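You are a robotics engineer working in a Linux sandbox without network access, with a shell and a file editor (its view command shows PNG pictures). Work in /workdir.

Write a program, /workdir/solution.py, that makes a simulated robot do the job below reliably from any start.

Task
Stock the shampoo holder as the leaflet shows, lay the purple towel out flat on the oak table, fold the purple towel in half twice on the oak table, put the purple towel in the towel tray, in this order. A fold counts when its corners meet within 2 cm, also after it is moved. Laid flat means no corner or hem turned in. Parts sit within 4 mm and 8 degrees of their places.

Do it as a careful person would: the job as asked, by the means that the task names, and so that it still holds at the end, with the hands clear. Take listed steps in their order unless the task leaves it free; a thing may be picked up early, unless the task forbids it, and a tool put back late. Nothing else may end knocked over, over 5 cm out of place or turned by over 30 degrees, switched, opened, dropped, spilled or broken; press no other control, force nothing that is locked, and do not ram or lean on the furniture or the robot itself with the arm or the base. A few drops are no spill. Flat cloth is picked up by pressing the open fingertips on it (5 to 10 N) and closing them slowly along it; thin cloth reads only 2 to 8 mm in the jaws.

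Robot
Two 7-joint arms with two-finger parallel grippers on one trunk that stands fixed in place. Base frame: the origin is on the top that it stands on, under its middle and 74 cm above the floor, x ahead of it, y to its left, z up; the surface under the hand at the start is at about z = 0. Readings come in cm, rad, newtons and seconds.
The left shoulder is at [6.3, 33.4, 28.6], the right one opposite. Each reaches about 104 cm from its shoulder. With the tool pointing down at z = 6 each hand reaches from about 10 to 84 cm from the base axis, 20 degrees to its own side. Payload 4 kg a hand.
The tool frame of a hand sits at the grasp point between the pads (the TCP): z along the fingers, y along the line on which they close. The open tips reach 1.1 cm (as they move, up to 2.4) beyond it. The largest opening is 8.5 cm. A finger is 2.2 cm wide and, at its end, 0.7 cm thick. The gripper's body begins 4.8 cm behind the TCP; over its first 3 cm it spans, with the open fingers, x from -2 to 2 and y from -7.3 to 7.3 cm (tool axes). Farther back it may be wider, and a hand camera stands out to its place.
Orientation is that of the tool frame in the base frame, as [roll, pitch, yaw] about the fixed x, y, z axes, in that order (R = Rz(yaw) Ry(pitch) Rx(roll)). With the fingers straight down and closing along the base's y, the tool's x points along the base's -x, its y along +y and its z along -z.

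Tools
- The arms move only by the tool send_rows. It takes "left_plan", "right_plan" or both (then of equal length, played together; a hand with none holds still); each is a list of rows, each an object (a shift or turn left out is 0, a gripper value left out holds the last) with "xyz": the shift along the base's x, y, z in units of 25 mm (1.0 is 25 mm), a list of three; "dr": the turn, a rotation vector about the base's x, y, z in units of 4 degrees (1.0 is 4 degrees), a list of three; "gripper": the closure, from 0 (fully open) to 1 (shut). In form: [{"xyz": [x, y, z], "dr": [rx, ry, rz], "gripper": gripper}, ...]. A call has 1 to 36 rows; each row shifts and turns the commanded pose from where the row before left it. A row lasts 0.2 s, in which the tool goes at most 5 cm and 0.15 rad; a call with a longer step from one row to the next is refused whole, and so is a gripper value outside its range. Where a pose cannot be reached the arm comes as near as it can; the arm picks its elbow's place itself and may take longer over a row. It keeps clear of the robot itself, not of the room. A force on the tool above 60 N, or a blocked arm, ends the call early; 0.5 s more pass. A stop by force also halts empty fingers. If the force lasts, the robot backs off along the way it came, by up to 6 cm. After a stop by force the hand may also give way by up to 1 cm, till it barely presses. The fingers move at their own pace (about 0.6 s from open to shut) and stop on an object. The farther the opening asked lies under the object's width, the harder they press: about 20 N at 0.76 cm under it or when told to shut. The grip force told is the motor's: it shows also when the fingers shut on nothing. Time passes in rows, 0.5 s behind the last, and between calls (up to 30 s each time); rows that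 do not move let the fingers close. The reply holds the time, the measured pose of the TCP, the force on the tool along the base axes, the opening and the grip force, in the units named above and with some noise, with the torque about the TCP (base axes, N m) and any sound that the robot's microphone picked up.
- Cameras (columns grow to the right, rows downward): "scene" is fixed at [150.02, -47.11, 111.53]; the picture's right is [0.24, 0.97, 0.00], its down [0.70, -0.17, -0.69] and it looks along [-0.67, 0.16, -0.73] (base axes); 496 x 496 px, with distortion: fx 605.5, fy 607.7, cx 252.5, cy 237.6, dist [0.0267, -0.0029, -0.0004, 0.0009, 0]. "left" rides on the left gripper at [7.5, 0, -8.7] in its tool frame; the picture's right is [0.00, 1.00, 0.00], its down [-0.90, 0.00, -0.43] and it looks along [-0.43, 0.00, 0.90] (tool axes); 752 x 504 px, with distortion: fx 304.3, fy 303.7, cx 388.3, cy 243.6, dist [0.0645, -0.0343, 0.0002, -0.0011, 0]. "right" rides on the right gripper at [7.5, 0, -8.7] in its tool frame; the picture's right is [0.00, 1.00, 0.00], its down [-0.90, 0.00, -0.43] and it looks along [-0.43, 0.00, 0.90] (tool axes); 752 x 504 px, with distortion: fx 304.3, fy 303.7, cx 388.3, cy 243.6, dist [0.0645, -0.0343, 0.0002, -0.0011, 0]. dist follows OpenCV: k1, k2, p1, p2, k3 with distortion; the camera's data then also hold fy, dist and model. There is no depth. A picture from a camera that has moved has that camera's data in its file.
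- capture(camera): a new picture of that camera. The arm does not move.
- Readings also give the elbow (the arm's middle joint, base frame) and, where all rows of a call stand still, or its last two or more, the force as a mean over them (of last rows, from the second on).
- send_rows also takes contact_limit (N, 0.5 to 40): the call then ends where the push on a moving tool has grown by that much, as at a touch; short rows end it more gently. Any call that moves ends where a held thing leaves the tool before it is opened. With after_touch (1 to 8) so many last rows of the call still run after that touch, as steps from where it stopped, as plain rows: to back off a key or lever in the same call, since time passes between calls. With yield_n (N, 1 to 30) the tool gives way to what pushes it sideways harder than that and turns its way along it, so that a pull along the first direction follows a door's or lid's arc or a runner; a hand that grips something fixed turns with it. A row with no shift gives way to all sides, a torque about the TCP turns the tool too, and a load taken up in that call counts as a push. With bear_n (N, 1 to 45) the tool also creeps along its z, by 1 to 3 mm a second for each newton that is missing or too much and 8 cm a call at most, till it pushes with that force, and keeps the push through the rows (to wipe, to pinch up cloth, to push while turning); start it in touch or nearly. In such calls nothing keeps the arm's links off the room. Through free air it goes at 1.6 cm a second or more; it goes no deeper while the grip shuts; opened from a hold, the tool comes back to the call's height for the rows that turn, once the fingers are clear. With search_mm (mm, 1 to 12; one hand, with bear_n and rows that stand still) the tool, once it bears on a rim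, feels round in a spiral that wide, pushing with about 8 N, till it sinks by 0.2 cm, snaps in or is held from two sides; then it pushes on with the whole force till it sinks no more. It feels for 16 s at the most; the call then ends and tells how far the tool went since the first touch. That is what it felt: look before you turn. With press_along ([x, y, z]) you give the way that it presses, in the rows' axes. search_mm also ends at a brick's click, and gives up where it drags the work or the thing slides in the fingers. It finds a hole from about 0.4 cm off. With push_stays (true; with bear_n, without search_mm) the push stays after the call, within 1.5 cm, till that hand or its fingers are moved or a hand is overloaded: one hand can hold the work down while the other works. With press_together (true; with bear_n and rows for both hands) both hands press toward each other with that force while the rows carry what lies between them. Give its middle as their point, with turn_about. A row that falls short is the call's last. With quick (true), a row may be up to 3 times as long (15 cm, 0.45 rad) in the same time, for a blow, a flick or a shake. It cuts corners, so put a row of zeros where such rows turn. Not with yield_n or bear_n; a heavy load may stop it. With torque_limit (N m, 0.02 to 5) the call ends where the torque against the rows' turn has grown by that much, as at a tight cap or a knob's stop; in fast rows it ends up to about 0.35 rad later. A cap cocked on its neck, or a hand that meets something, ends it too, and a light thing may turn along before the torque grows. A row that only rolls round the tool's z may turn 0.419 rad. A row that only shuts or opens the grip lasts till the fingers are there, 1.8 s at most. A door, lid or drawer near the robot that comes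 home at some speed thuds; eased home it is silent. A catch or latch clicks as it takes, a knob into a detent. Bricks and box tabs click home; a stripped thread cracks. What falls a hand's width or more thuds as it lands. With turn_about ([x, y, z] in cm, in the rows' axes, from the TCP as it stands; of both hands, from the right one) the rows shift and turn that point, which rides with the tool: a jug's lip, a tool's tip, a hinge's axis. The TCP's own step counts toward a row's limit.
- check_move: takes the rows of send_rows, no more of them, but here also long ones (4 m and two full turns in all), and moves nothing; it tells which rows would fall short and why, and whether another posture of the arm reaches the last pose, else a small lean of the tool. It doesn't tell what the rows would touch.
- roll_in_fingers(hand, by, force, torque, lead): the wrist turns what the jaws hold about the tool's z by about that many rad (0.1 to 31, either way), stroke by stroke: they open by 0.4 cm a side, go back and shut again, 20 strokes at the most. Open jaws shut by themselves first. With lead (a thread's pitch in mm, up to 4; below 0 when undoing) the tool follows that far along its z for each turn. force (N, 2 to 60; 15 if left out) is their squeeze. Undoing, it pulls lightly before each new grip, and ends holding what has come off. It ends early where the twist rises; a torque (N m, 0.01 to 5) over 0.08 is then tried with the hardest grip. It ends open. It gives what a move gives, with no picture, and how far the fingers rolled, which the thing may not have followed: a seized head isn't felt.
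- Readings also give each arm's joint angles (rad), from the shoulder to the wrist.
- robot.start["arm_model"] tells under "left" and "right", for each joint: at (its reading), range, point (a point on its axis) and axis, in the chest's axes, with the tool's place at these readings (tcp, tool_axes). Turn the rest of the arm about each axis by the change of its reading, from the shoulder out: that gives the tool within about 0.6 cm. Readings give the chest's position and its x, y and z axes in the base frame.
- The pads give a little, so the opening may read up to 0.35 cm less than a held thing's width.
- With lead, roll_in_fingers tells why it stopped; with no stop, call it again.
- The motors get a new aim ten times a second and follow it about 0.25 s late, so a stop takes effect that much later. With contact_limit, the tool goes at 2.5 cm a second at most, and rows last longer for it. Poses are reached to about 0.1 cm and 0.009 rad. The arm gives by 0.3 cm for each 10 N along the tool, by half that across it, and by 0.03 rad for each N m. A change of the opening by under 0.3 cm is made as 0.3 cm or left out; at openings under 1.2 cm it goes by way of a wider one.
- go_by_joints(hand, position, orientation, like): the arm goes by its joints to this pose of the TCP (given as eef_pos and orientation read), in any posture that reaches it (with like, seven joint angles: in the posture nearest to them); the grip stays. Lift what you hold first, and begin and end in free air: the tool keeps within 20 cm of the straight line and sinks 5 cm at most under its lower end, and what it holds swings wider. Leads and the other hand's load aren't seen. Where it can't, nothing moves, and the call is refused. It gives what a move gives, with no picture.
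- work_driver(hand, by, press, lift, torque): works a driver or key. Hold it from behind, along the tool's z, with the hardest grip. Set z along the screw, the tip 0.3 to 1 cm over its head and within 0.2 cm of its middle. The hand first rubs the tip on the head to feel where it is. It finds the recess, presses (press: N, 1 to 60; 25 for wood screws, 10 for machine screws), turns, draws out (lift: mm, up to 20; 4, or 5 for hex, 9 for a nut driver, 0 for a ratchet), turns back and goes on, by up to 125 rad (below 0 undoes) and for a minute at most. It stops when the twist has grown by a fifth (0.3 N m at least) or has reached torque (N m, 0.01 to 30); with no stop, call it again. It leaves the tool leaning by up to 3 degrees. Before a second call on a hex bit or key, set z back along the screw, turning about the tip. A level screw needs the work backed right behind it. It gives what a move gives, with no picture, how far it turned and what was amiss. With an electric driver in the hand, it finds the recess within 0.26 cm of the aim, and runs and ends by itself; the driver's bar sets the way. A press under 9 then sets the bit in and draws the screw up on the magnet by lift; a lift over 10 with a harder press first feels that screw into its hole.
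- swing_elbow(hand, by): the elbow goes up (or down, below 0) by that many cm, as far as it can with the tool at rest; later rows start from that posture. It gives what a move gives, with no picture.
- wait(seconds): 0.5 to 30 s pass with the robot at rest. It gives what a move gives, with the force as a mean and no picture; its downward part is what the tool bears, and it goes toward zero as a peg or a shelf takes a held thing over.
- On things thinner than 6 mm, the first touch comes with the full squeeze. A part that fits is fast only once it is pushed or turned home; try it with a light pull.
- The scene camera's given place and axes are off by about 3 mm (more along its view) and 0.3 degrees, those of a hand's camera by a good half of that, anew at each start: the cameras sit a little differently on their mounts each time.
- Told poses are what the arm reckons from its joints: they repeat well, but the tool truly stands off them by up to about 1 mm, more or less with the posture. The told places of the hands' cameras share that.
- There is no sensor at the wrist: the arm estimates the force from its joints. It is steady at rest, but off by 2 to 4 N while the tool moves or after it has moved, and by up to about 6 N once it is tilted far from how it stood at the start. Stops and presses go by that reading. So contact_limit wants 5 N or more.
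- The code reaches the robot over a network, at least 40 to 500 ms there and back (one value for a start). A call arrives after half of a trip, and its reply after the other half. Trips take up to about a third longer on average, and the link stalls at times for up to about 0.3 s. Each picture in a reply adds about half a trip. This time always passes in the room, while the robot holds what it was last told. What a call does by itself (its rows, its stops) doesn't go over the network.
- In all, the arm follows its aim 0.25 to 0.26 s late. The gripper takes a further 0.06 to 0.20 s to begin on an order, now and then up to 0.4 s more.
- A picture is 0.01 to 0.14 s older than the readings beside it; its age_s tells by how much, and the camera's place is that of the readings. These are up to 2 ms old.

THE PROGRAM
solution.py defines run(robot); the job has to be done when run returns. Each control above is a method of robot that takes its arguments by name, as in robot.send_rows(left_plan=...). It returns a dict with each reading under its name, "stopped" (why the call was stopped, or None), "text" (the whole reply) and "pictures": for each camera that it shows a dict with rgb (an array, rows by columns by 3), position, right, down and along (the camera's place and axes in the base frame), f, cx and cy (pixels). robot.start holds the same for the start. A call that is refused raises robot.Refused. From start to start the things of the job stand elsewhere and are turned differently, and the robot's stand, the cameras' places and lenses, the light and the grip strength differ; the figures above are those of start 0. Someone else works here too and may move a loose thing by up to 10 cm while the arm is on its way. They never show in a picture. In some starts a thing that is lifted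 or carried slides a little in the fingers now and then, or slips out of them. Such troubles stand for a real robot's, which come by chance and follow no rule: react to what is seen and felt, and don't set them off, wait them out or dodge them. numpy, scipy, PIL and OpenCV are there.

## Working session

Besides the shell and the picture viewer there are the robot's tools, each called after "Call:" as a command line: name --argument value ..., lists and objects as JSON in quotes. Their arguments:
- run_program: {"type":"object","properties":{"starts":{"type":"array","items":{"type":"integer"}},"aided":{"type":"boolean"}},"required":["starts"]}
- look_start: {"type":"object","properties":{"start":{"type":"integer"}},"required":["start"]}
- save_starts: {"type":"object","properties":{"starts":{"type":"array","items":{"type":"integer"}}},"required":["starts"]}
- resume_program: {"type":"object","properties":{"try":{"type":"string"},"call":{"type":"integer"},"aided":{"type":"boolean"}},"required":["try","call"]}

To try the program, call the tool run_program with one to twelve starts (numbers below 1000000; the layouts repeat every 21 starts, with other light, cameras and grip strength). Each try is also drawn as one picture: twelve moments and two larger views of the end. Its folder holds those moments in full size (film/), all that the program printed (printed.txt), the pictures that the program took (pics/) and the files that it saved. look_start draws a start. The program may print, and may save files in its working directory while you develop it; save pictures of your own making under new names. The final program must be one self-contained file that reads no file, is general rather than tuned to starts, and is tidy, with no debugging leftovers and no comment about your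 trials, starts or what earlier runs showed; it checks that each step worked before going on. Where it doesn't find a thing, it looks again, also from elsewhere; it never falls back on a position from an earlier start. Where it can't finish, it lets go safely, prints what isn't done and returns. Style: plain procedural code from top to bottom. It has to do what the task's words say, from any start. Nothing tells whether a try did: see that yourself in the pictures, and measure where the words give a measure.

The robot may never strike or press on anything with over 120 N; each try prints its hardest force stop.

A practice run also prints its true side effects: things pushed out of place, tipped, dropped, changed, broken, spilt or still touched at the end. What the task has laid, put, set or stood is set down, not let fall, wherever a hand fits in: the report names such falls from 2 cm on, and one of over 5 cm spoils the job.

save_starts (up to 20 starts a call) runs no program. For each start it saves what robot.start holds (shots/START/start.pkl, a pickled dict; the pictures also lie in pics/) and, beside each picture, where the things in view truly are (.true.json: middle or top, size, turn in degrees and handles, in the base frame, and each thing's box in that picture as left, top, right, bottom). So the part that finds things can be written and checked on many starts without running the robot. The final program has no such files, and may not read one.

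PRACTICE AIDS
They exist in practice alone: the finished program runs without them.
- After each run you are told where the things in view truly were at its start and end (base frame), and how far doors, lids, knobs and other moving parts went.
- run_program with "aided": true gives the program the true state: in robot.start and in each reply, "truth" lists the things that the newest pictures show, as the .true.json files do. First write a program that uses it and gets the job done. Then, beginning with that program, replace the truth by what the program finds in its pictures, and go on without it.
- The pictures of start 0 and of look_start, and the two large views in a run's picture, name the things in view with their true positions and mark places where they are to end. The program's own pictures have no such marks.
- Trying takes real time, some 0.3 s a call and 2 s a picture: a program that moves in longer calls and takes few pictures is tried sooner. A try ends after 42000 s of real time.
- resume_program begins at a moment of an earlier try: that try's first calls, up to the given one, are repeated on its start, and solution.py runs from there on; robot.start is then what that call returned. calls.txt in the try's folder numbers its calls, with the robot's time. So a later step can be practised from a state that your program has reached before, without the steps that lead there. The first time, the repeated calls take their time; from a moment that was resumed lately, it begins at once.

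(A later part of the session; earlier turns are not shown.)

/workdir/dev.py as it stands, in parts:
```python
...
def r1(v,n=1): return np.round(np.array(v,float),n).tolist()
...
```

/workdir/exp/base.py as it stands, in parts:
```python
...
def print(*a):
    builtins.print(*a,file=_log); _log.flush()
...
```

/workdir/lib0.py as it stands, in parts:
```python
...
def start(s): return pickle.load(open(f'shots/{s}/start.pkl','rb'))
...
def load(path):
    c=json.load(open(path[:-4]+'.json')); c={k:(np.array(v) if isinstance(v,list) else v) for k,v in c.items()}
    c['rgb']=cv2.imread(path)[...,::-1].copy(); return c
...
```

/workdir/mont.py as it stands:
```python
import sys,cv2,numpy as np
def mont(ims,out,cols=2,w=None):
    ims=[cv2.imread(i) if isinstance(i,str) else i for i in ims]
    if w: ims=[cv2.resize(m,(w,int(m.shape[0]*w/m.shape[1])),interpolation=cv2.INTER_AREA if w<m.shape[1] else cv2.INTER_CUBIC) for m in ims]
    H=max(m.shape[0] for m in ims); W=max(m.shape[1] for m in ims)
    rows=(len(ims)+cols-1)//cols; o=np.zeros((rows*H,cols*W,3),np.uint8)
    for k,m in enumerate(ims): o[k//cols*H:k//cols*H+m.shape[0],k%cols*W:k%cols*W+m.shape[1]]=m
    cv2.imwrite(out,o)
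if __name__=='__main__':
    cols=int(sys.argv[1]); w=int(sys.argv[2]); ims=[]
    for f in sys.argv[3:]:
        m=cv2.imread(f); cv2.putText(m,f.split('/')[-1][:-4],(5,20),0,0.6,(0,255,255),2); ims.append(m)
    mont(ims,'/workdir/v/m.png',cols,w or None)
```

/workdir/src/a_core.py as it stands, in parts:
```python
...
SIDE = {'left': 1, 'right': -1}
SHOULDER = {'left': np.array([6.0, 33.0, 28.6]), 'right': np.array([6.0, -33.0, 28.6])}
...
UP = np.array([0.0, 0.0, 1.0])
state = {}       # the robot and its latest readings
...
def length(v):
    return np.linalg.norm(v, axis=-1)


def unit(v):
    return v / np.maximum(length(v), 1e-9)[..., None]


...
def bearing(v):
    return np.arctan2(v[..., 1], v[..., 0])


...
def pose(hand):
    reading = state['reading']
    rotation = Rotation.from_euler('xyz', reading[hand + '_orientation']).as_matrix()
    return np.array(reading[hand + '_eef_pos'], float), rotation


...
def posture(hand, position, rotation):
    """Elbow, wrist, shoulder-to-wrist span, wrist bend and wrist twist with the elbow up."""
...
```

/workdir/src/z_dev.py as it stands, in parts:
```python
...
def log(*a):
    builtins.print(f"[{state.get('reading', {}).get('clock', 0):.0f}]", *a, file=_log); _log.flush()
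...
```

Call:
run_program --starts '[67,68,69,70]' --aided true

```text
start 67: the program ran to its end; ended at 243 s after 134 calls; force stops 0; side effects: none; picture: runs/022_start67/film.png
truly, at the start (base frame, cm): shampoo holder middle [53.7, -43.1, 1.5], turned 114.0 degrees; small shampoo bottle middle [71.2, -50.9, 5.8], turned 157.0 degrees; small rinse bottle middle [64.2, -29.4, 5.8], turned 90.0 degrees; scalp tonic bottle middle [49.0, -19.5, 5.8], turned 161.0 degrees; small mask tub middle [74.5, -29.3, 2.1], turned 27.0 degrees; scalp brush middle [87.2, -35.2, 2.4], turned -8.0 degrees; purple towel middle [31.1, -8.4, 2.2], its own corners [[32.5, -5.5, 0.3], [42.4, -7.3, 1.8], [40.6, -9.4, 3.8], [17.7, -20.4, 0.8]], 28% lying open; oak table top [28.8, -22.1, 0.0], turned 135.0 degrees; towel tray top [15.9, 16.6, 0.5], turned 135.0 degrees; shampoo holder leaflet middle [34.4, -55.6, 13.3], turned 136.0 degrees; towel tray middle [15.9, 16.6, 1.1], turned 135.0 degrees
truly, at the end (base frame, cm): shampoo holder middle [53.7, -43.1, 1.5], turned 114.0 degrees; small shampoo bottle middle [52.9, -50.0, 6.6], turned 52.0 degrees; small rinse bottle middle [50.4, -44.5, 6.6], turned 150.0 degrees; scalp tonic bottle middle [47.9, -39.0, 6.6], turned -155.0 degrees; small mask tub middle [57.9, -45.5, 2.9], turned -63.0 degrees; scalp brush middle [54.8, -38.4, 3.2], turned -111.0 degrees; purple towel middle [31.1, -8.4, 2.2], its own corners [[32.5, -5.5, 0.3], [42.4, -7.3, 1.8], [40.6, -9.4, 3.8], [17.7, -20.4, 0.8]], 28% lying open; oak table top [28.8, -22.1, 0.0], turned 135.0 degrees; towel tray top [15.9, 16.6, 0.5], turned 135.0 degrees; shampoo holder leaflet middle [34.4, -55.6, 13.3], turned 136.0 degrees

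start 68: the program ran to its end; ended at 459 s after 300 calls; force stops 0; side effects: none; picture: runs/022_start68/film.png
truly, at the start (base frame, cm): shampoo holder middle [52.4, -45.7, 1.5], turned -53.0 degrees; small shampoo bottle middle [55.8, -24.8, 5.8], turned 27.0 degrees; small rinse bottle middle [48.6, -19.8, 5.8], turned -9.0 degrees; scalp tonic bottle middle [67.2, -37.3, 5.8], turned -55.0 degrees; small mask tub middle [72.4, -47.6, 2.1], turned -179.0 degrees; scalp brush middle [59.9, -17.5, 2.4], turned -56.0 degrees; purple towel middle [38.2, -17.8, 2.2], its own corners [[39.0, -14.9, 0.3], [48.2, -14.0, 1.9], [47.4, -15.5, 5.0], [30.4, -33.5, 0.8]], 30% lying open; oak table top [28.8, -22.1, 0.0], turned 135.0 degrees; towel tray top [15.9, 16.6, 0.5], turned 135.0 degrees; shampoo holder leaflet middle [26.0, -55.1, 13.3], turned 136.0 degrees; towel tray middle [15.9, 16.6, 1.1], turned 135.0 degrees
truly, at the end (base frame, cm): shampoo holder middle [52.4, -45.7, 1.5], turned -53.0 degrees; small shampoo bottle middle [51.8, -38.7, 6.6], turned -43.0 degrees; small rinse bottle middle [55.4, -43.5, 6.6], turned 51.0 degrees; scalp tonic bottle middle [59.0, -48.3, 6.6], turned 35.0 degrees; small mask tub middle [47.8, -44.2, 2.9], turned -58.0 degrees; scalp brush middle [40.8, -53.0, 2.1], turned -134.0 degrees; purple towel middle [38.2, -17.8, 2.2], its own corners [[39.0, -14.9, 0.3], [48.2, -14.0, 1.9], [47.4, -15.5, 5.0], [30.4, -33.5, 0.8]], 30% lying open; oak table top [28.8, -22.1, 0.0], turned 135.0 degrees; towel tray top [15.9, 16.6, 0.5], turned 135.0 degrees; shampoo holder leaflet middle [26.0, -55.1, 13.3], turned 136.0 degrees

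start 69: the program ran to its end; ended at 622 s after 389 calls; force stops 0; side effects: none; picture: runs/022_start69/film.png
truly, at the start (base frame, cm): shampoo holder middle [56.6, -16.7, 1.5], turned -129.0 degrees; small shampoo bottle middle [83.9, -24.4, 5.8], turned 129.0 degrees; small rinse bottle middle [46.7, -34.1, 5.8], turned -75.0 degrees; scalp tonic bottle middle [76.5, -29.5, 5.8], turned -37.0 degrees; small mask tub middle [62.8, -33.1, 2.1], turned -77.0 degrees; scalp brush middle [74.3, -39.1, 2.4], turned -149.0 degrees; purple towel middle [66.2, 6.5, 2.1], its own corners [[69.6, 7.5, 0.3], [74.8, 0.0, 3.2], [72.4, -1.0, 4.5], [49.1, 8.1, 0.7]], 29% lying open; oak table top [49.8, 4.0, 0.0], turned 90.0 degrees; towel tray top [68.0, 40.5, 0.5], turned 90.0 degrees; towel tray middle [68.0, 40.5, 1.1], turned 90.0 degrees; shampoo holder leaflet middle [31.5, -19.6, 13.3], turned 90.0 degrees
truly, at the end (base frame, cm): shampoo holder middle [56.6, -16.7, 1.5], turned -129.0 degrees; small shampoo bottle middle [63.1, -14.4, 6.6], turned 43.0 degrees; small rinse bottle middle [59.4, -19.0, 6.6], turned -90.0 degrees; scalp tonic bottle middle [55.7, -23.6, 6.6], turned 54.0 degrees; small mask tub middle [56.7, -11.9, 2.9], turned -163.0 degrees; scalp brush middle [71.1, -29.3, 2.1], turned -142.0 degrees; purple towel middle [66.2, 6.5, 2.1], its own corners [[69.6, 7.5, 0.3], [74.8, 0.0, 3.2], [72.4, -1.0, 4.5], [49.1, 8.1, 0.7]], 29% lying open; oak table top [49.8, 4.0, 0.0], turned 90.0 degrees; towel tray top [68.0, 40.5, 0.5], turned 90.0 degrees

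start 70: the program ran to its end; ended at 480 s after 313 calls; force stops 0; side effects: none; picture: runs/022_start70/film.png
truly, at the start (base frame, cm): shampoo holder middle [48.9, -38.9, 1.5], turned -13.0 degrees; small shampoo bottle middle [64.0, -28.7, 5.8], turned 175.0 degrees; small rinse bottle middle [55.0, -10.0, 5.8], turned -41.0 degrees; scalp tonic bottle middle [75.5, -28.3, 5.8], turned -164.0 degrees; small mask tub middle [60.0, -22.0, 2.1], turned -137.0 degrees; scalp brush middle [82.2, -33.8, 2.4], turned 76.0 degrees; purple towel middle [40.6, -11.9, 2.1], its own corners [[41.3, -8.4, 0.3], [50.4, -7.9, 2.7], [50.2, -10.0, 4.5], [31.6, -27.0, 0.7]], 29% lying open; oak table top [28.8, -22.1, 0.0], turned 135.0 degrees; towel tray top [15.9, 16.6, 0.5], turned 135.0 degrees; shampoo holder leaflet middle [34.7, -56.8, 13.3], turned 136.0 degrees
truly, at the end (base frame, cm): shampoo holder middle [48.9, -38.9, 1.5], turned -13.0 degrees; small shampoo bottle middle [43.9, -33.9, 6.6], turned 148.0 degrees; small rinse bottle middle [55.3, -24.8, 1.9], turned -165.0 degrees; scalp tonic bottle middle [75.5, -28.3, 5.8], turned -164.0 degrees; small mask tub middle [60.0, -22.0, 2.1], turned -137.0 degrees; scalp brush middle [82.2, -33.8, 2.4], turned 76.0 degrees; purple towel middle [40.6, -11.9, 2.1], its own corners [[41.3, -8.4, 0.3], [50.4, -7.9, 2.7], [50.2, -10.0, 4.5], [31.6, -27.0, 0.7]], 29% lying open; oak table top [28.8, -22.1, 0.0], turned 135.0 degrees; towel tray top [15.9, 16.6, 0.5], turned 135.0 degrees; shampoo holder leaflet middle [36.0, -55.4, 13.3], turned 137.0 degrees
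```

```bash
cd /workdir; cat > lg.sh <<'E'
#!/bin/bash
# lg.sh RUN PATTERN WIDTH
for d in runs/$1*; do echo == $d; grep -E "$2" $d/log.txt | sed "s/'foot_top_z', //; s/'tilt', /t/" | cut -c1-${3:-200}; done
E
chmod +x lg.sh; ./lg.sh 022_start67 "INJECT|search|TROUBLE|SEARCH|Error|DONE|left the|check|calib|slide"; for s in 68 69 70; do ./lg.sh 022_start$s "INJECT|search|TROUBLE|SEARCH|Error|DONE|left the" | head -24; done
```

```text
== runs/022_start67
[79] calib right [53.6, -43.03, 0.14, 0.09, -0.25] 0.024
[82] check []
[103] slide [0.02, 0.31, 0.1] [-1.41, -1.67]
[115] check [(0.01, 0.77)]
[133] slide [-0.12, 0.05, 0.01] [-1.7, -1.76]
[145] check [(0.16, 0.87), (0.11, 0.77)]
[166] slide [-0.07, 0.01, -0.01] [-1.77, -1.82]
[178] check [(0.16, 0.87), (0.28, 0.79), (0.09, 0.76)]
[195] slide [-0.02, 0.18, -0.07] [-1.52, -1.71]
[208] check [(0.06, 0.99), (0.14, 0.88), (0.27, 0.79), (0.02, 0.78)]
[230] slide [0.05, 0.03, 0.05] [-1.21, -1.49]
[242] check [(0.06, 0.98), (0.27, 0.8), (0.02, 0.78), (0.13, 0.91), (0.06, 0.7)]
[242] DONE
== runs/022_start68
[92] INJECT drop shampoo bottle 15 14 [52.1, -38.8, 13.0] ([0.24, 0.19, 6.45], [[51.8, -38.7, 6.6], (t0), ([0.8, 12.3])])
[92] TROUBLE the right hand did not arrive [[51.8, -38.7, 6.6], (t0), ([0.8, 12.3])]
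[105] search shampoo bottle 1.14 [51.7, -38.9, 3.8] [51.7, -38.8, 0.98] [0.01, 0.01, 1.0] centre [51.8, -38.7, 6.6] [[51.8, -38.7, 6.6], (t0), ([0.8, 12.3])]
[224] INJECT drop scalp brush 27 30 [48.8, -52.6, 12.9] ([7.1, 3.7, 10.82], [[40.8, -53.0, 2.1], (t111), ([-1.5, 5.7])])
[224] TROUBLE the right hand did not arrive [[40.8, -53.0, 2.1], (t111), ([-1.5, 5.7])]
[236] search scalp brush 1.02 [40.7, -53.9, 2.7] [41.54, -51.28, 2.78] [-0.32, -0.87, -0.37] centre [40.8, -53.2, 2.0] [[40.8, -53.0, 2.1], (t111), ([-1.5, 5.7])]
[243] TROUBLE there is no room to take the scalp brush [[40.8, -53.0, 2.1], (t111), ([-1.5, 5.7])]
[258] search scalp brush 1.0 [40.6, -53.7, 2.6] [41.54, -51.31, 2.8] [-0.32, -0.87, -0.37] centre [40.8, -53.2, 2.0] [[40.8, -53.0, 2.1], (t111), ([-1.5, 5.7])]
[265] TROUBLE there is no room to take the scalp brush [[40.8, -53.0, 2.1], (t111), ([-1.5, 5.7])]
[279] search scalp brush 0.95 [41.4, -53.7, 2.6] [41.55, -51.28, 2.78] [-0.34, -0.85, -0.39] centre [40.8, -53.2, 1.9] [[40.8, -53.0, 2.1], (t111), ([-1.5, 5.7])]
[286] TROUBLE there is no room to take the scalp brush [[40.8, -53.0, 2.1], (t111), ([-1.5, 5.7])]
[300] search scalp brush 1.04 [40.7, -53.8, 2.6] [41.55, -51.32, 2.75] [-0.33, -0.88, -0.34] centre [40.8, -53.3, 2.0] [[40.8, -53.0, 2.1], (t111), ([-1.5, 5.7])]
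[306] TROUBLE there is no room to take the scalp brush [[40.8, -53.0, 2.1], (t111), ([-1.5, 5.7])]
[321] search scalp brush 0.95 [41.2, -53.8, 2.5] [41.46, -51.18, 3.19] [-0.28, -0.84, -0.46] centre [40.8, -53.0, 2.2] [[40.8, -53.0, 2.1], (t111), ([-1.5, 5.7])]
[327] TROUBLE there is no room to take the scalp brush [[40.8, -53.0, 2.1], (t111), ([-1.5, 5.7])]
[341] search scalp brush 1.05 [40.7, -53.8, 2.6] [41.56, -51.29, 2.82] [-0.33, -0.86, -0.39] centre [40.8, -53.2, 2.0] [[40.8, -53.0, 2.1], (t111), ([-1.5, 5.7])]
[346] TROUBLE there is no room to take the scalp brush [[40.8, -53.0, 2.1], (t111), ([-1.5, 5.7])]
[360] search scalp brush 0.94 [40.8, -53.7, 2.6] [41.55, -51.32, 2.78] [-0.33, -0.87, -0.37] centre [40.8, -53.2, 2.0] [[40.8, -53.0, 2.1], (t111), ([-1.5, 5.7])]
[366] TROUBLE there is no room to take the scalp brush [[40.8, -53.0, 2.1], (t111), ([-1.5, 5.7])]
[379] search scalp brush 1.03 [40.7, -53.9, 2.5] [41.58, -51.21, 2.98] [-0.32, -0.83, -0.46] centre [40.9, -53.0, 1.9] [[40.8, -53.0, 2.1], (t111), ([-1.5, 5.7])]
[384] TROUBLE there is no room to take the scalp brush [[40.8, -53.0, 2.1], (t111), ([-1.5, 5.7])]
[398] search scalp brush 0.96 [41.3, -53.6, 2.6] [41.42, -52.35, 4.8] [-0.27, -0.53, -0.8] centre [40.8, -53.5, 3.0] [[40.8, -53.0, 2.1], (t111), ([-1.5, 5.7])]
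[404] TROUBLE there is no room to take the scalp brush [[40.8, -53.0, 2.1], (t111), ([-1.5, 5.7])]
== runs/022_start69
[90] INJECT drop shampoo bottle 3 16 [81.8, -23.8, 16.1] ([-2.43, 1.05, 10.27], [[84.2, -24.5, 5.8], (t0), ([0.0, 11.5])])
[90] TROUBLE the right hand did not arrive [[84.2, -24.5, 5.8], (t0), ([0.0, 11.5])]
[105] search shampoo bottle 0.9 [84.0, -24.4, 4.1] [84.29, -24.56, 1.25] [-0.01, -0.0, 1.0] centre [84.3, -24.6, 6.9] [[84.2, -24.5, 5.8], (t0), ([0.0, 11.5])]
[182] INJECT drop tonic bottle 5 21 [76.2, -29.3, 22.1] ([-4.51, -0.1, 15.62], [[76.5, -29.4, 5.8], (t0), ([0.0, 11.5])])
[182] TROUBLE the right hand did not arrive [[76.5, -29.4, 5.8], (t0), ([0.0, 11.5])]
[197] search tonic bottle 0.97 [76.6, -29.4, 3.3] [76.57, -29.59, 0.05] [-0.01, 0.01, 1.0] centre [76.5, -29.5, 5.7] [[76.5, -29.4, 5.8], (t0), ([0.0, 11.5])]
[282] search mask tub 0.86 [58.5, -12.4, 3.7] [56.8, -11.82, 1.03] [0.01, -0.03, 1.0] centre [56.8, -11.9, 3.0] [[56.7, -11.9, 2.9], (t0), ([0.8, 5.0])]
[305] INJECT drop scalp brush 12 30 [68.0, -27.0, 31.1] ([-1.16, -0.15, 29.26], [[71.1, -29.3, 2.1], (t112), ([-1.7, 5.9])])
[305] TROUBLE the right hand did not arrive [[71.1, -29.3, 2.1], (t112), ([-1.7, 5.9])]
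[317] search scalp brush 1.11 [71.7, -30.2, 2.6] [70.03, -27.65, 3.03] [0.49, -0.76, -0.42] centre [71.1, -29.3, 2.1] [[71.1, -29.3, 2.1], (t112), ([-1.7, 5.9])]
[324] TROUBLE there is no room to take the scalp brush [[71.1, -29.3, 2.1], (t112), ([-1.7, 5.9])]
[376] search scalp brush 1.14 [71.8, -30.3, 2.5] [70.02, -27.68, 3.0] [0.49, -0.76, -0.43] centre [71.1, -29.4, 2.1] [[71.1, -29.3, 2.1], (t112), ([-1.7, 5.9])]
[396] search shampoo bottle 1.05 [63.2, -14.4, 3.9] [62.99, -14.33, 0.9] [0.02, -0.02, 1.0] centre [63.1, -14.4, 6.5] [[63.1, -14.4, 6.6], (t0), ([0.8, 12.3])]
[396] TROUBLE there is no room to take the scalp brush [[71.1, -29.3, 2.1], (t112), ([-1.7, 5.9])]
[417] search scalp brush 1.11 [71.7, -30.3, 2.5] [70.05, -27.64, 3.09] [0.48, -0.76, -0.43] centre [71.1, -29.3, 2.1] [[71.1, -29.3, 2.1], (t112), ([-1.7, 5.9])]
[436] search shampoo bottle 1.02 [63.1, -14.4, 3.9] [63.05, -14.44, 0.92] [0.01, -0.0, 1.0] centre [63.1, -14.5, 6.5] [[63.1, -14.4, 6.6], (t0), ([0.8, 12.3])]
[436] TROUBLE there is no room to take the scalp brush [[71.1, -29.3, 2.1], (t112), ([-1.7, 5.9])]
[455] search scalp brush 1.09 [71.8, -30.3, 2.5] [70.0, -27.58, 2.61] [0.5, -0.8, -0.33] centre [71.1, -29.4, 1.9] [[71.1, -29.3, 2.1], (t112), ([-1.7, 5.9])]
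[471] search shampoo bottle 0.94 [63.1, -14.2, 4.2] [63.02, -14.41, 0.96] [0.01, -0.01, 1.0] centre [63.1, -14.4, 6.6] [[63.1, -14.4, 6.6], (t0), ([0.8, 12.3])]
[471] TROUBLE there is no room to take the scalp brush [[71.1, -29.3, 2.1], (t112), ([-1.7, 5.9])]
[491] search scalp brush 1.11 [71.8, -30.3, 2.6] [70.04, -27.67, 3.0] [0.49, -0.76, -0.42] centre [71.1, -29.4, 2.1] [[71.1, -29.3, 2.1], (t112), ([-1.7, 5.9])]
[510] search shampoo bottle 0.98 [63.1, -14.5, 3.9] [63.05, -14.46, 0.9] [0.01, -0.0, 1.0] centre [63.1, -14.5, 6.5] [[63.1, -14.4, 6.6], (t0), ([0.8, 12.3])]
[510] TROUBLE there is no room to take the scalp brush [[71.1, -29.3, 2.1], (t112), ([-1.7, 5.9])]
== runs/022_start70
[87] INJECT drop shampoo bottle 3 13 [61.8, -29.4, 15.9] ([-1.69, -1.68, 10.12], [[64.1, -28.9, 5.8], (t0), ([0.0, 11.5])])
[87] TROUBLE the right hand did not arrive [[64.1, -28.9, 5.8], (t0), ([0.0, 11.5])]
[99] search shampoo bottle 1.08 [63.9, -29.0, 3.6] [64.02, -28.77, 0.19] [-0.0, -0.0, 1.0] centre [64.0, -28.8, 5.8] [[64.1, -28.9, 5.8], (t0), ([0.0, 11.5])]
[146] INJECT drop rinse bottle 14 18 [50.5, -31.7, 16.0] ([-1.65, -6.09, 14.12], [[52.2, -25.6, 1.9], (t90), ([-0.3, 4.1])])
[146] TROUBLE the right hand did not arrive [[52.2, -25.6, 1.9], (t90), ([-0.3, 4.1])]
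[159] search rinse bottle 1.21 [55.7, -23.9, 2.3] [53.83, -19.47, 2.24] [0.27, -0.96, -0.04] centre [55.3, -24.9, 2.0] [[55.3, -24.8, 1.9], (t90), ([-0.1, 3.9])]
[173] TROUBLE the right hand did not arrive [[55.3, -24.8, 1.9], (t90), ([-0.1, 3.9])]
[187] search rinse bottle 1.13 [55.9, -24.3, 2.6] [53.93, -19.43, 1.94] [0.25, -0.97, -0.01] centre [55.4, -24.8, 1.9] [[55.3, -24.8, 1.9], (t90), ([-0.1, 3.9])]
[196] TROUBLE the right hand did not arrive [[55.3, -24.8, 1.9], (t90), ([-0.1, 3.9])]
[208] search rinse bottle 1.2 [55.8, -24.1, 2.5] [53.96, -19.46, 1.83] [0.25, -0.97, -0.01] centre [55.4, -24.9, 1.8] [[55.3, -24.8, 1.9], (t90), ([-0.1, 3.9])]
[218] TROUBLE the right hand did not arrive [[55.3, -24.8, 1.9], (t90), ([-0.1, 3.9])]
[231] search rinse bottle 1.2 [56.0, -24.5, 2.5] [53.93, -19.38, 1.87] [0.26, -0.97, 0.0] centre [55.4, -24.8, 1.9] [[55.3, -24.8, 1.9], (t90), ([-0.1, 3.9])]
[241] TROUBLE the right hand did not arrive [[55.3, -24.8, 1.9], (t90), ([-0.1, 3.9])]
[254] search rinse bottle 1.24 [55.9, -24.0, 2.3] [53.98, -19.37, 1.82] [0.25, -0.97, 0.0] centre [55.4, -24.8, 1.8] [[55.3, -24.8, 1.9], (t90), ([-0.1, 3.9])]
[264] TROUBLE the right hand did not arrive [[55.3, -24.8, 1.9], (t90), ([-0.1, 3.9])]
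[277] search rinse bottle 1.23 [56.1, -24.7, 2.3] [53.92, -19.41, 1.86] [0.25, -0.97, -0.0] centre [55.3, -24.8, 1.8] [[55.3, -24.8, 1.9], (t90), ([-0.1, 3.9])]
[287] TROUBLE the right hand did not arrive [[55.3, -24.8, 1.9], (t90), ([-0.1, 3.9])]
[300] search rinse bottle 1.28 [55.8, -24.3, 2.3] [53.94, -19.39, 1.8] [0.25, -0.97, 0.0] centre [55.4, -24.8, 1.8] [[55.3, -24.8, 1.9], (t90), ([-0.1, 3.9])]
[310] TROUBLE the right hand did not arrive [[55.3, -24.8, 1.9], (t90), ([-0.1, 3.9])]
[322] search rinse bottle 1.26 [55.8, -24.5, 2.2] [53.86, -19.46, 1.85] [0.26, -0.96, -0.01] centre [55.3, -24.9, 1.8] [[55.3, -24.8, 1.9], (t90), ([-0.1, 3.9])]
[332] TROUBLE the right hand did not arrive [[55.3, -24.8, 1.9], (t90), ([-0.1, 3.9])]
[346] search rinse bottle 1.23 [55.8, -24.0, 2.5] [53.74, -19.37, 2.28] [0.27, -0.96, -0.03] centre [55.2, -24.8, 2.1] [[55.3, -24.8, 1.9], (t90), ([-0.1, 3.9])]
[356] TROUBLE the right hand did not arrive [[55.3, -24.8, 1.9], (t90), ([-0.1, 3.9])]
```

```bash
cd /workdir; ./lg.sh 022_start69 "check" | head -12; ./lg.sh 022_start68 "check" | head -7;  grep -v shot runs/022_start70/log.txt | sed -n '/search rinse/,$p' | head -22 | cut -c1-420; grep -c "   >" runs/022_start70/log.txt; grep "   >" runs/022_start70/log.txt | cut -c1-150 | tail -8
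```

```text
== runs/022_start69
[73] check []
[113] check []
[141] check [(0.08, 0.75)]
[167] check [(0.08, 0.95), (0.46, 0.68)]
[206] check [(0.13, 0.97), (0.08, 0.74)]
[233] check [(0.2, 0.95), (0.2, 0.78), (0.17, 0.73)]
[271] check [(0.21, 0.93), (0.06, 0.39), (0.21, 0.78), (0.19, 0.73)]
[324] check [(0.14, 0.97), (0.05, 0.65), (0.15, 0.77), (0.09, 0.74)]
[384] check [(0.17, 0.97), (0.05, 0.59), (0.18, 0.78), (0.52, 0.67)]
[424] check [(0.17, 0.95), (0.06, 0.61), (0.18, 0.77), (0.5, 0.67)]
[461] check [(0.16, 0.95), (0.06, 0.61), (0.17, 0.78), (0.53, 0.67)]
== runs/022_start68
[69] check []
[112] check [(0.49, 0.78)]
[140] check [(0.1, 0.96), (0.15, 0.75)]
[169] check [(0.11, 0.96), (0.21, 0.78), (0.14, 0.75)]
[199] check [(0.09, 0.98), (0.07, 0.99), (0.19, 0.78), (0.13, 0.77)]
[243] check [(0.14, 0.94), (0.07, 0.99), (0.24, 0.78), (0.15, 0.76)]
[159] search rinse bottle 1.21 [55.7, -23.9, 2.3] [53.83, -19.47, 2.24] [0.27, -0.96, -0.04] centre [55.3, -24.9, 2.0] [[55.3, -24.8, 1.9], ('tilt', 90), ('foot_top_z', [-0.1, 3.9])]
[159] plan rinse bottle right True [0.6, 2.22, 5.0] [-1.3, -3.4]
[166] holder [48.87, -38.88, -0.23] 0.74 [48.9, -38.9, 1.5] -13.0
[166] check [(0.15, 0.75)]
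[166] plan rinse bottle right True [0.6, 2.22, 5.0] [-1.3, -3.4]
[173]    > 111 the right upper arm leant on something, up to 34 N
[173]    > 111 hardest press of base, trunk or arm so far: 64 N
[173]    > 111 stops so far: 1
[173]    > 111 stopped in row 23 (right hand): the arm was blocked (upper arm on something outside); the commanded pose is now the measured one
[173] TROUBLE the right hand did not arrive [[55.3, -24.8, 1.9], ('tilt', 90), ('foot_top_z', [-0.1, 3.9])]
[174]    > 112 hardest press of base, trunk or arm so far: 64 N
[174]    > 112 stops so far: 1
[175]    > 113 hardest press of base, trunk or arm so far: 64 N
[175]    > 113 stops so far: 1
[178]    > 114 hardest press of base, trunk or arm so far: 64 N
[178]    > 114 stops so far: 1
[180]    > 116 hardest press of base, trunk or arm so far: 64 N
[180]    > 116 stops so far: 1
[182]    > 118 hardest press of base, trunk or arm so far: 64 N
[182]    > 118 stops so far: 1
[184]    > 120 hardest press of base, trunk or arm so far: 64 N
[184]    > 120 stops so far: 1
269
[475]    > 306 hardest press of base, trunk or arm so far: 81 N
[475]    > 306 stops so far: 13
[476]    > 308 hardest press of base, trunk or arm so far: 81 N
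[476]    > 308 stops so far: 13
[478]    > 310 hardest press of base, trunk or arm so far: 81 N
[478]    > 310 stops so far: 13
[480]    > 312 hardest press of base, trunk or arm so far: 81 N
[480]    > 312 stops so far: 13
```

View /workdir/runs/022_start70/film.png

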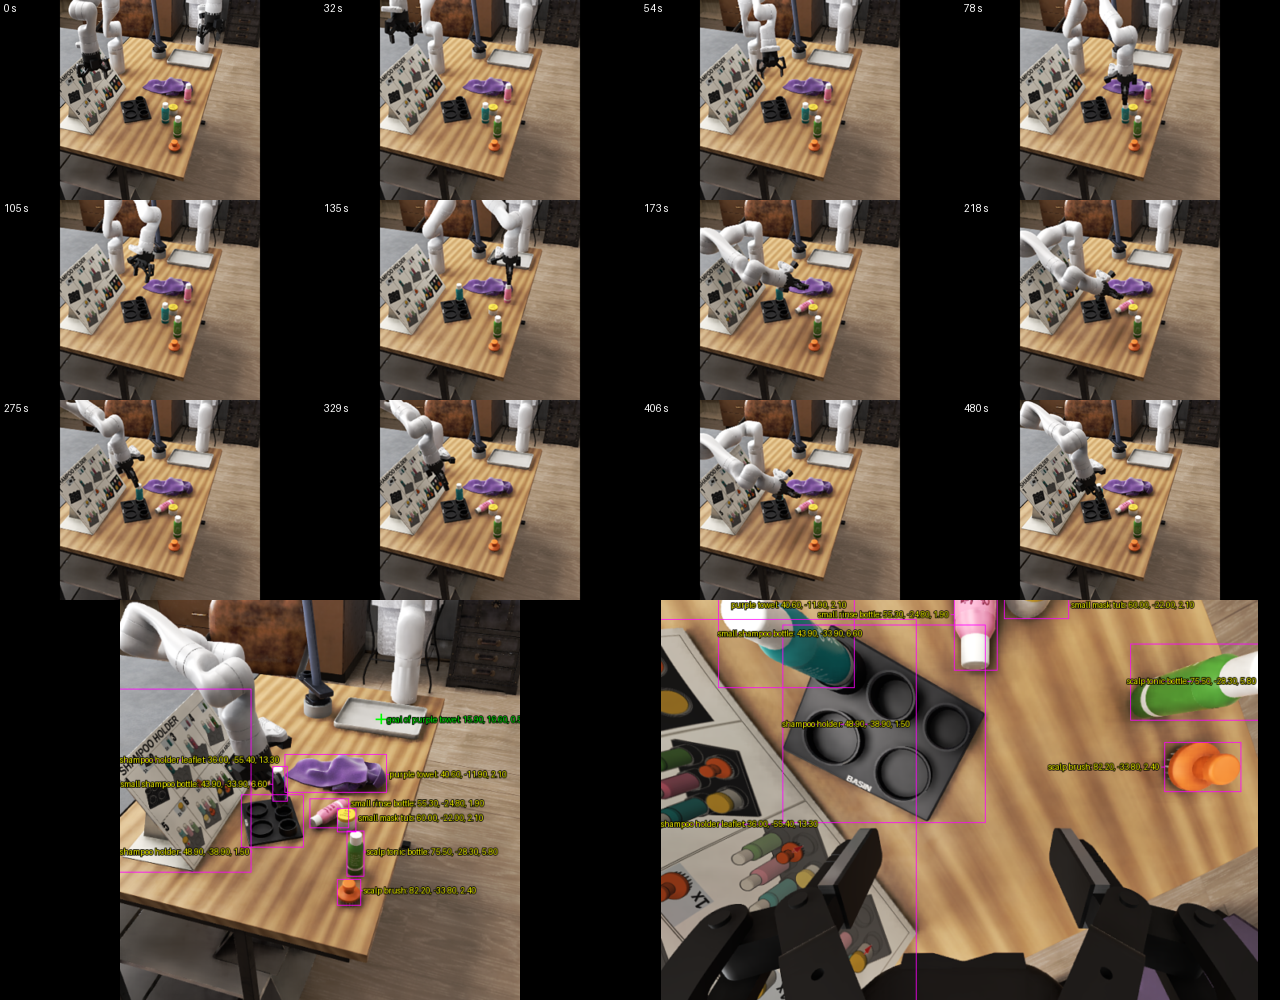

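```bash
cd /workdir; sed -n 108,113p runs/022_start70/calls.txt | cut -c1-300; cat > t_elb.py <<'E'
exec(open('/workdir/dev.py').read())
import json
D=[]
for f in sorted(glob.glob('runs/02[12]_*/shot*.pkl')):
    d=pickle.load(open(f,'rb')); h=d['name']
    if h=='scene': continue
    state['reading']=r=d['reading']; P,R=pose(h); e,w,span,bend,tw=posture(h,P,R); E=np.array(r[h+'_elbow'])
    a=unit(w-SHOULDER[h]); up=unit(UP-a[2]*a); side=np.cross(a,up)
    sw=np.arctan2((E-SHOULDER[h])@side,(E-SHOULDER[h])@up); z=R[:,2]; al=np.arctan2(-z@side,-z@up)
    D.append((al,sw,span,z@side,bend,*r[h+'_joint angles'],length(E-e)))
D=np.array(D); np.save('v/elb.npy',D)
im=np.full((600,1200,3),255,np.uint8)
for d in D:
    cv2.circle(im,(int(300+d[0]*200),int(300-d[1]*200)),2,(int(np.clip((d[2]-30)*6,0,255)),0,int(np.clip(255-(d[2]-30)*6,0,255))),-1)
    cv2.circle(im,(int(900+d[3]*250),int(300-d[1]*200)),2,(int(np.clip((d[2]-30)*6,0,255)),0,int(np.clip(255-(d[2]-30)*6,0,255))),-1)
for k in (-1,-.5,0,.5,1):
    cv2.line(im,(0,int(300-k*200)),(1200,int(300-k*200)),(200,200,200)); cv2.line(im,(int(300+k*200),0),(int(300+k*200),600),(200,200,200)); cv2.line(im,(int(900+k*250),0),(int(900+k*250),600),(200,200,200))
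cv2.imwrite('v/m.png',im); print(len(D),np.percentile(D[:,-1],[50,90,99,100]))
E
python3 t_elb.py
```

```text
108 159.3 s capture
109 166.2 s send_rows
110 166.3 s capture
111 172.6 s send_rows
112 173.6 s send_rows
113 175.0 s send_rows
878 [ 5.42409992 17.89257816 25.5938024  29.0006098 ]
```

View /workdir/v/m.png

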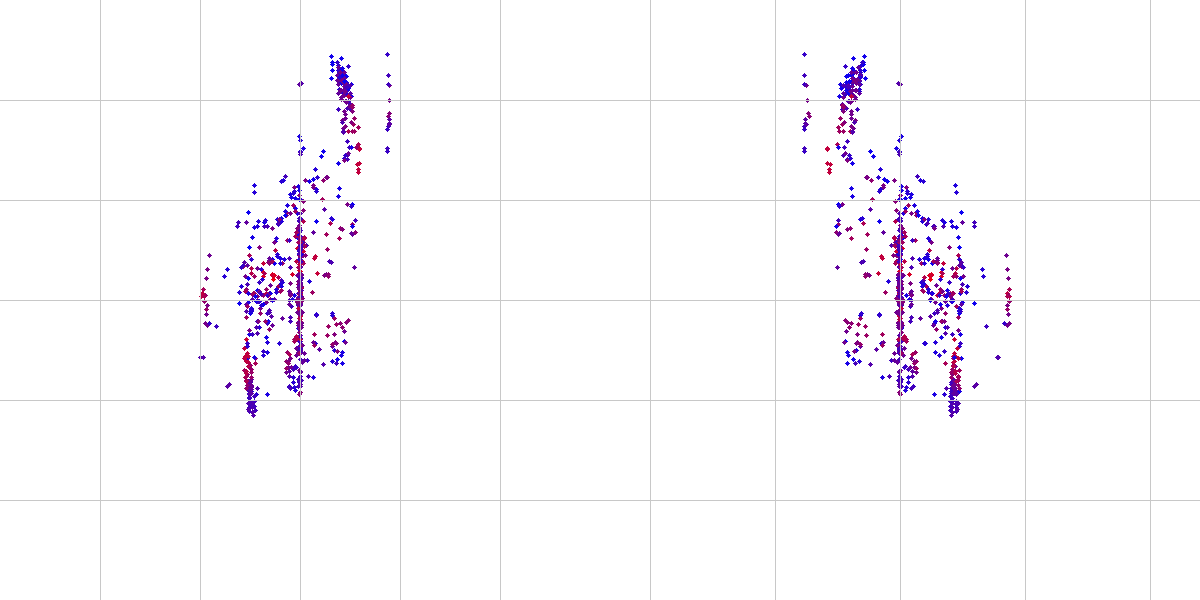

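```bash
cd /workdir; cat > t_elb.py <<'E'
exec(open('/workdir/dev.py').read())
D=[]
for f in sorted(glob.glob('runs/02[012]_*/shot*.pkl')):
    d=pickle.load(open(f,'rb')); h=d['name']
    if h=='scene': continue
    state['reading']=r=d['reading']; P,R=pose(h); e,w,span,bend,tw=posture(h,P,R); E=np.array(r[h+'_elbow'])
    a=unit(w-SHOULDER[h]); up=unit(UP-a[2]*a); side=np.cross(a,up)
    sw=np.arctan2((E-SHOULDER[h])@side,(E-SHOULDER[h])@up); z=R[:,2]
    D.append((sw,tw-np.pi,z@side,span,bend,a[2],bearing(a),SIDE[h],int(f[-7:-4]),*r[h+'_joint angles']))
D=np.array(D); np.save('v/elb.npy',D)
im=np.full((600,1400,3),255,np.uint8)
for d in D:
    c=int(np.clip(128+d[2]*400,0,255)); cv2.circle(im,(int(350+d[1]*110),int(300-d[0]*200)),2,(c,0,255-c) if d[7]<0 else (0,160,0),-1)
    cv2.circle(im,(int(1050+d[6]*250),int(300-d[0]*200)),2,(c,0,255-c) if d[7]<0 else (0,160,0),-1)
for k in (-1,-.5,0,.5,1):
    cv2.line(im,(0,int(300-k*200)),(1400,int(300-k*200)),(200,200,200)); cv2.line(im,(int(350+k*220),0),(int(350+k*220),600),(200,200,200)); cv2.line(im,(int(1050+k*250),0),(int(1050+k*250),600),(200,200,200))
cv2.imwrite('v/m.png',im)
R=D[D[:,7]<0]; X=np.c_[np.ones(len(R)),R[:,1:7]]; x=np.linalg.lstsq(X,R[:,0],rcond=None)[0]; print(r1(x,2),np.std(X@x-R[:,0]))
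st=pickle.load(open('shots/0/start.pkl','rb')); print(st['arm_model'])
E
python3 t_elb.py
```

```text
[0.73, 0.19, -0.41, -0.01, 0.53, -0.81, 0.29] 0.25820308216798193
{'left': {'at': [0.68749, 0.85573, -0.02793, 0.48922, 0.02199, 1.79472, 2.44206], 'range': [[-3.05433, 3.05433], [-2.19911, 2.19911], [-3.05433, 3.05433], [0.03491, 2.53073], [-3.05433, 3.05433], [-2.04204, 2.04204], [-3.05433, 3.05433]], 'point': [[6.0, 33.0, -12.83], [6.34, 33.42, 0.0], [19.02, 23.83, 13.8], [30.89, 13.26, 27.6], [46.0, -0.33, 32.28], [53.87, -7.0, 34.66], [53.89, -7.03, 17.91]], 'axis': [[0.0, 0.0, -1.0], [0.6346, 0.7728, 0.0], [0.5836, -0.4792, 0.6556], [0.6485, 0.7609, -0.0211], [0.7448, -0.6286, 0.2239], [0.6449, 0.7643, 0.0003], [0.0017, -0.001, -1.0]], 'slides': [False, False, False, False, False, False, False], 'tcp': [53.92, -7.04, 3.71], 'tool_axes': [[-1.0, 0.0013, -0.0017], [0.0013, 1.0, -0.001], [0.0017, -0.001, -1.0]]}, 'right': {'at': [-0.35657, 0.42691, 0.40439, 1.41616, -0.16895, 1.33151, -2.3733], 'range': [[-3.05433, 3.05433], [-2.19911, 2.19911], [-3.05433, 3.05433], [0.03491, 2.53073], [-3.05433, 3.05433], [-2.04204, 2.04204], [-3.05433, 3.05433]], 'point': [[6.0, -33.0, -12.83], [5.81, -33.5, 0.0], [13.75, -37.14, 19.15], [22.33, -39.71, 38.2], [37.32, -53.32, 33.18], [44.74, -60.45, 30.68], [44.77, -60.45, 13.94]], 'axis': [[0.0, 0.0, 1.0], [0.3491, 0.9371, 0.0], [-0.388, 0.1445, -0.9102], [0.6565, 0.7365, -0.1629], [-0.699, 0.6752, 0.2359], [0.6948, 0.7192, 0.0004], [-0.0011, 0.0005, 1.0]], 'slides': [False, False, False, False, False, False, False], 'tcp': [44.78, -60.46, -0.27], 'tool_axes': [[-1.0, -0.0002, -0.0011], [-0.0002, 1.0, -0.0004], [0.0011, -0.0005, -1.0]]}}
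```

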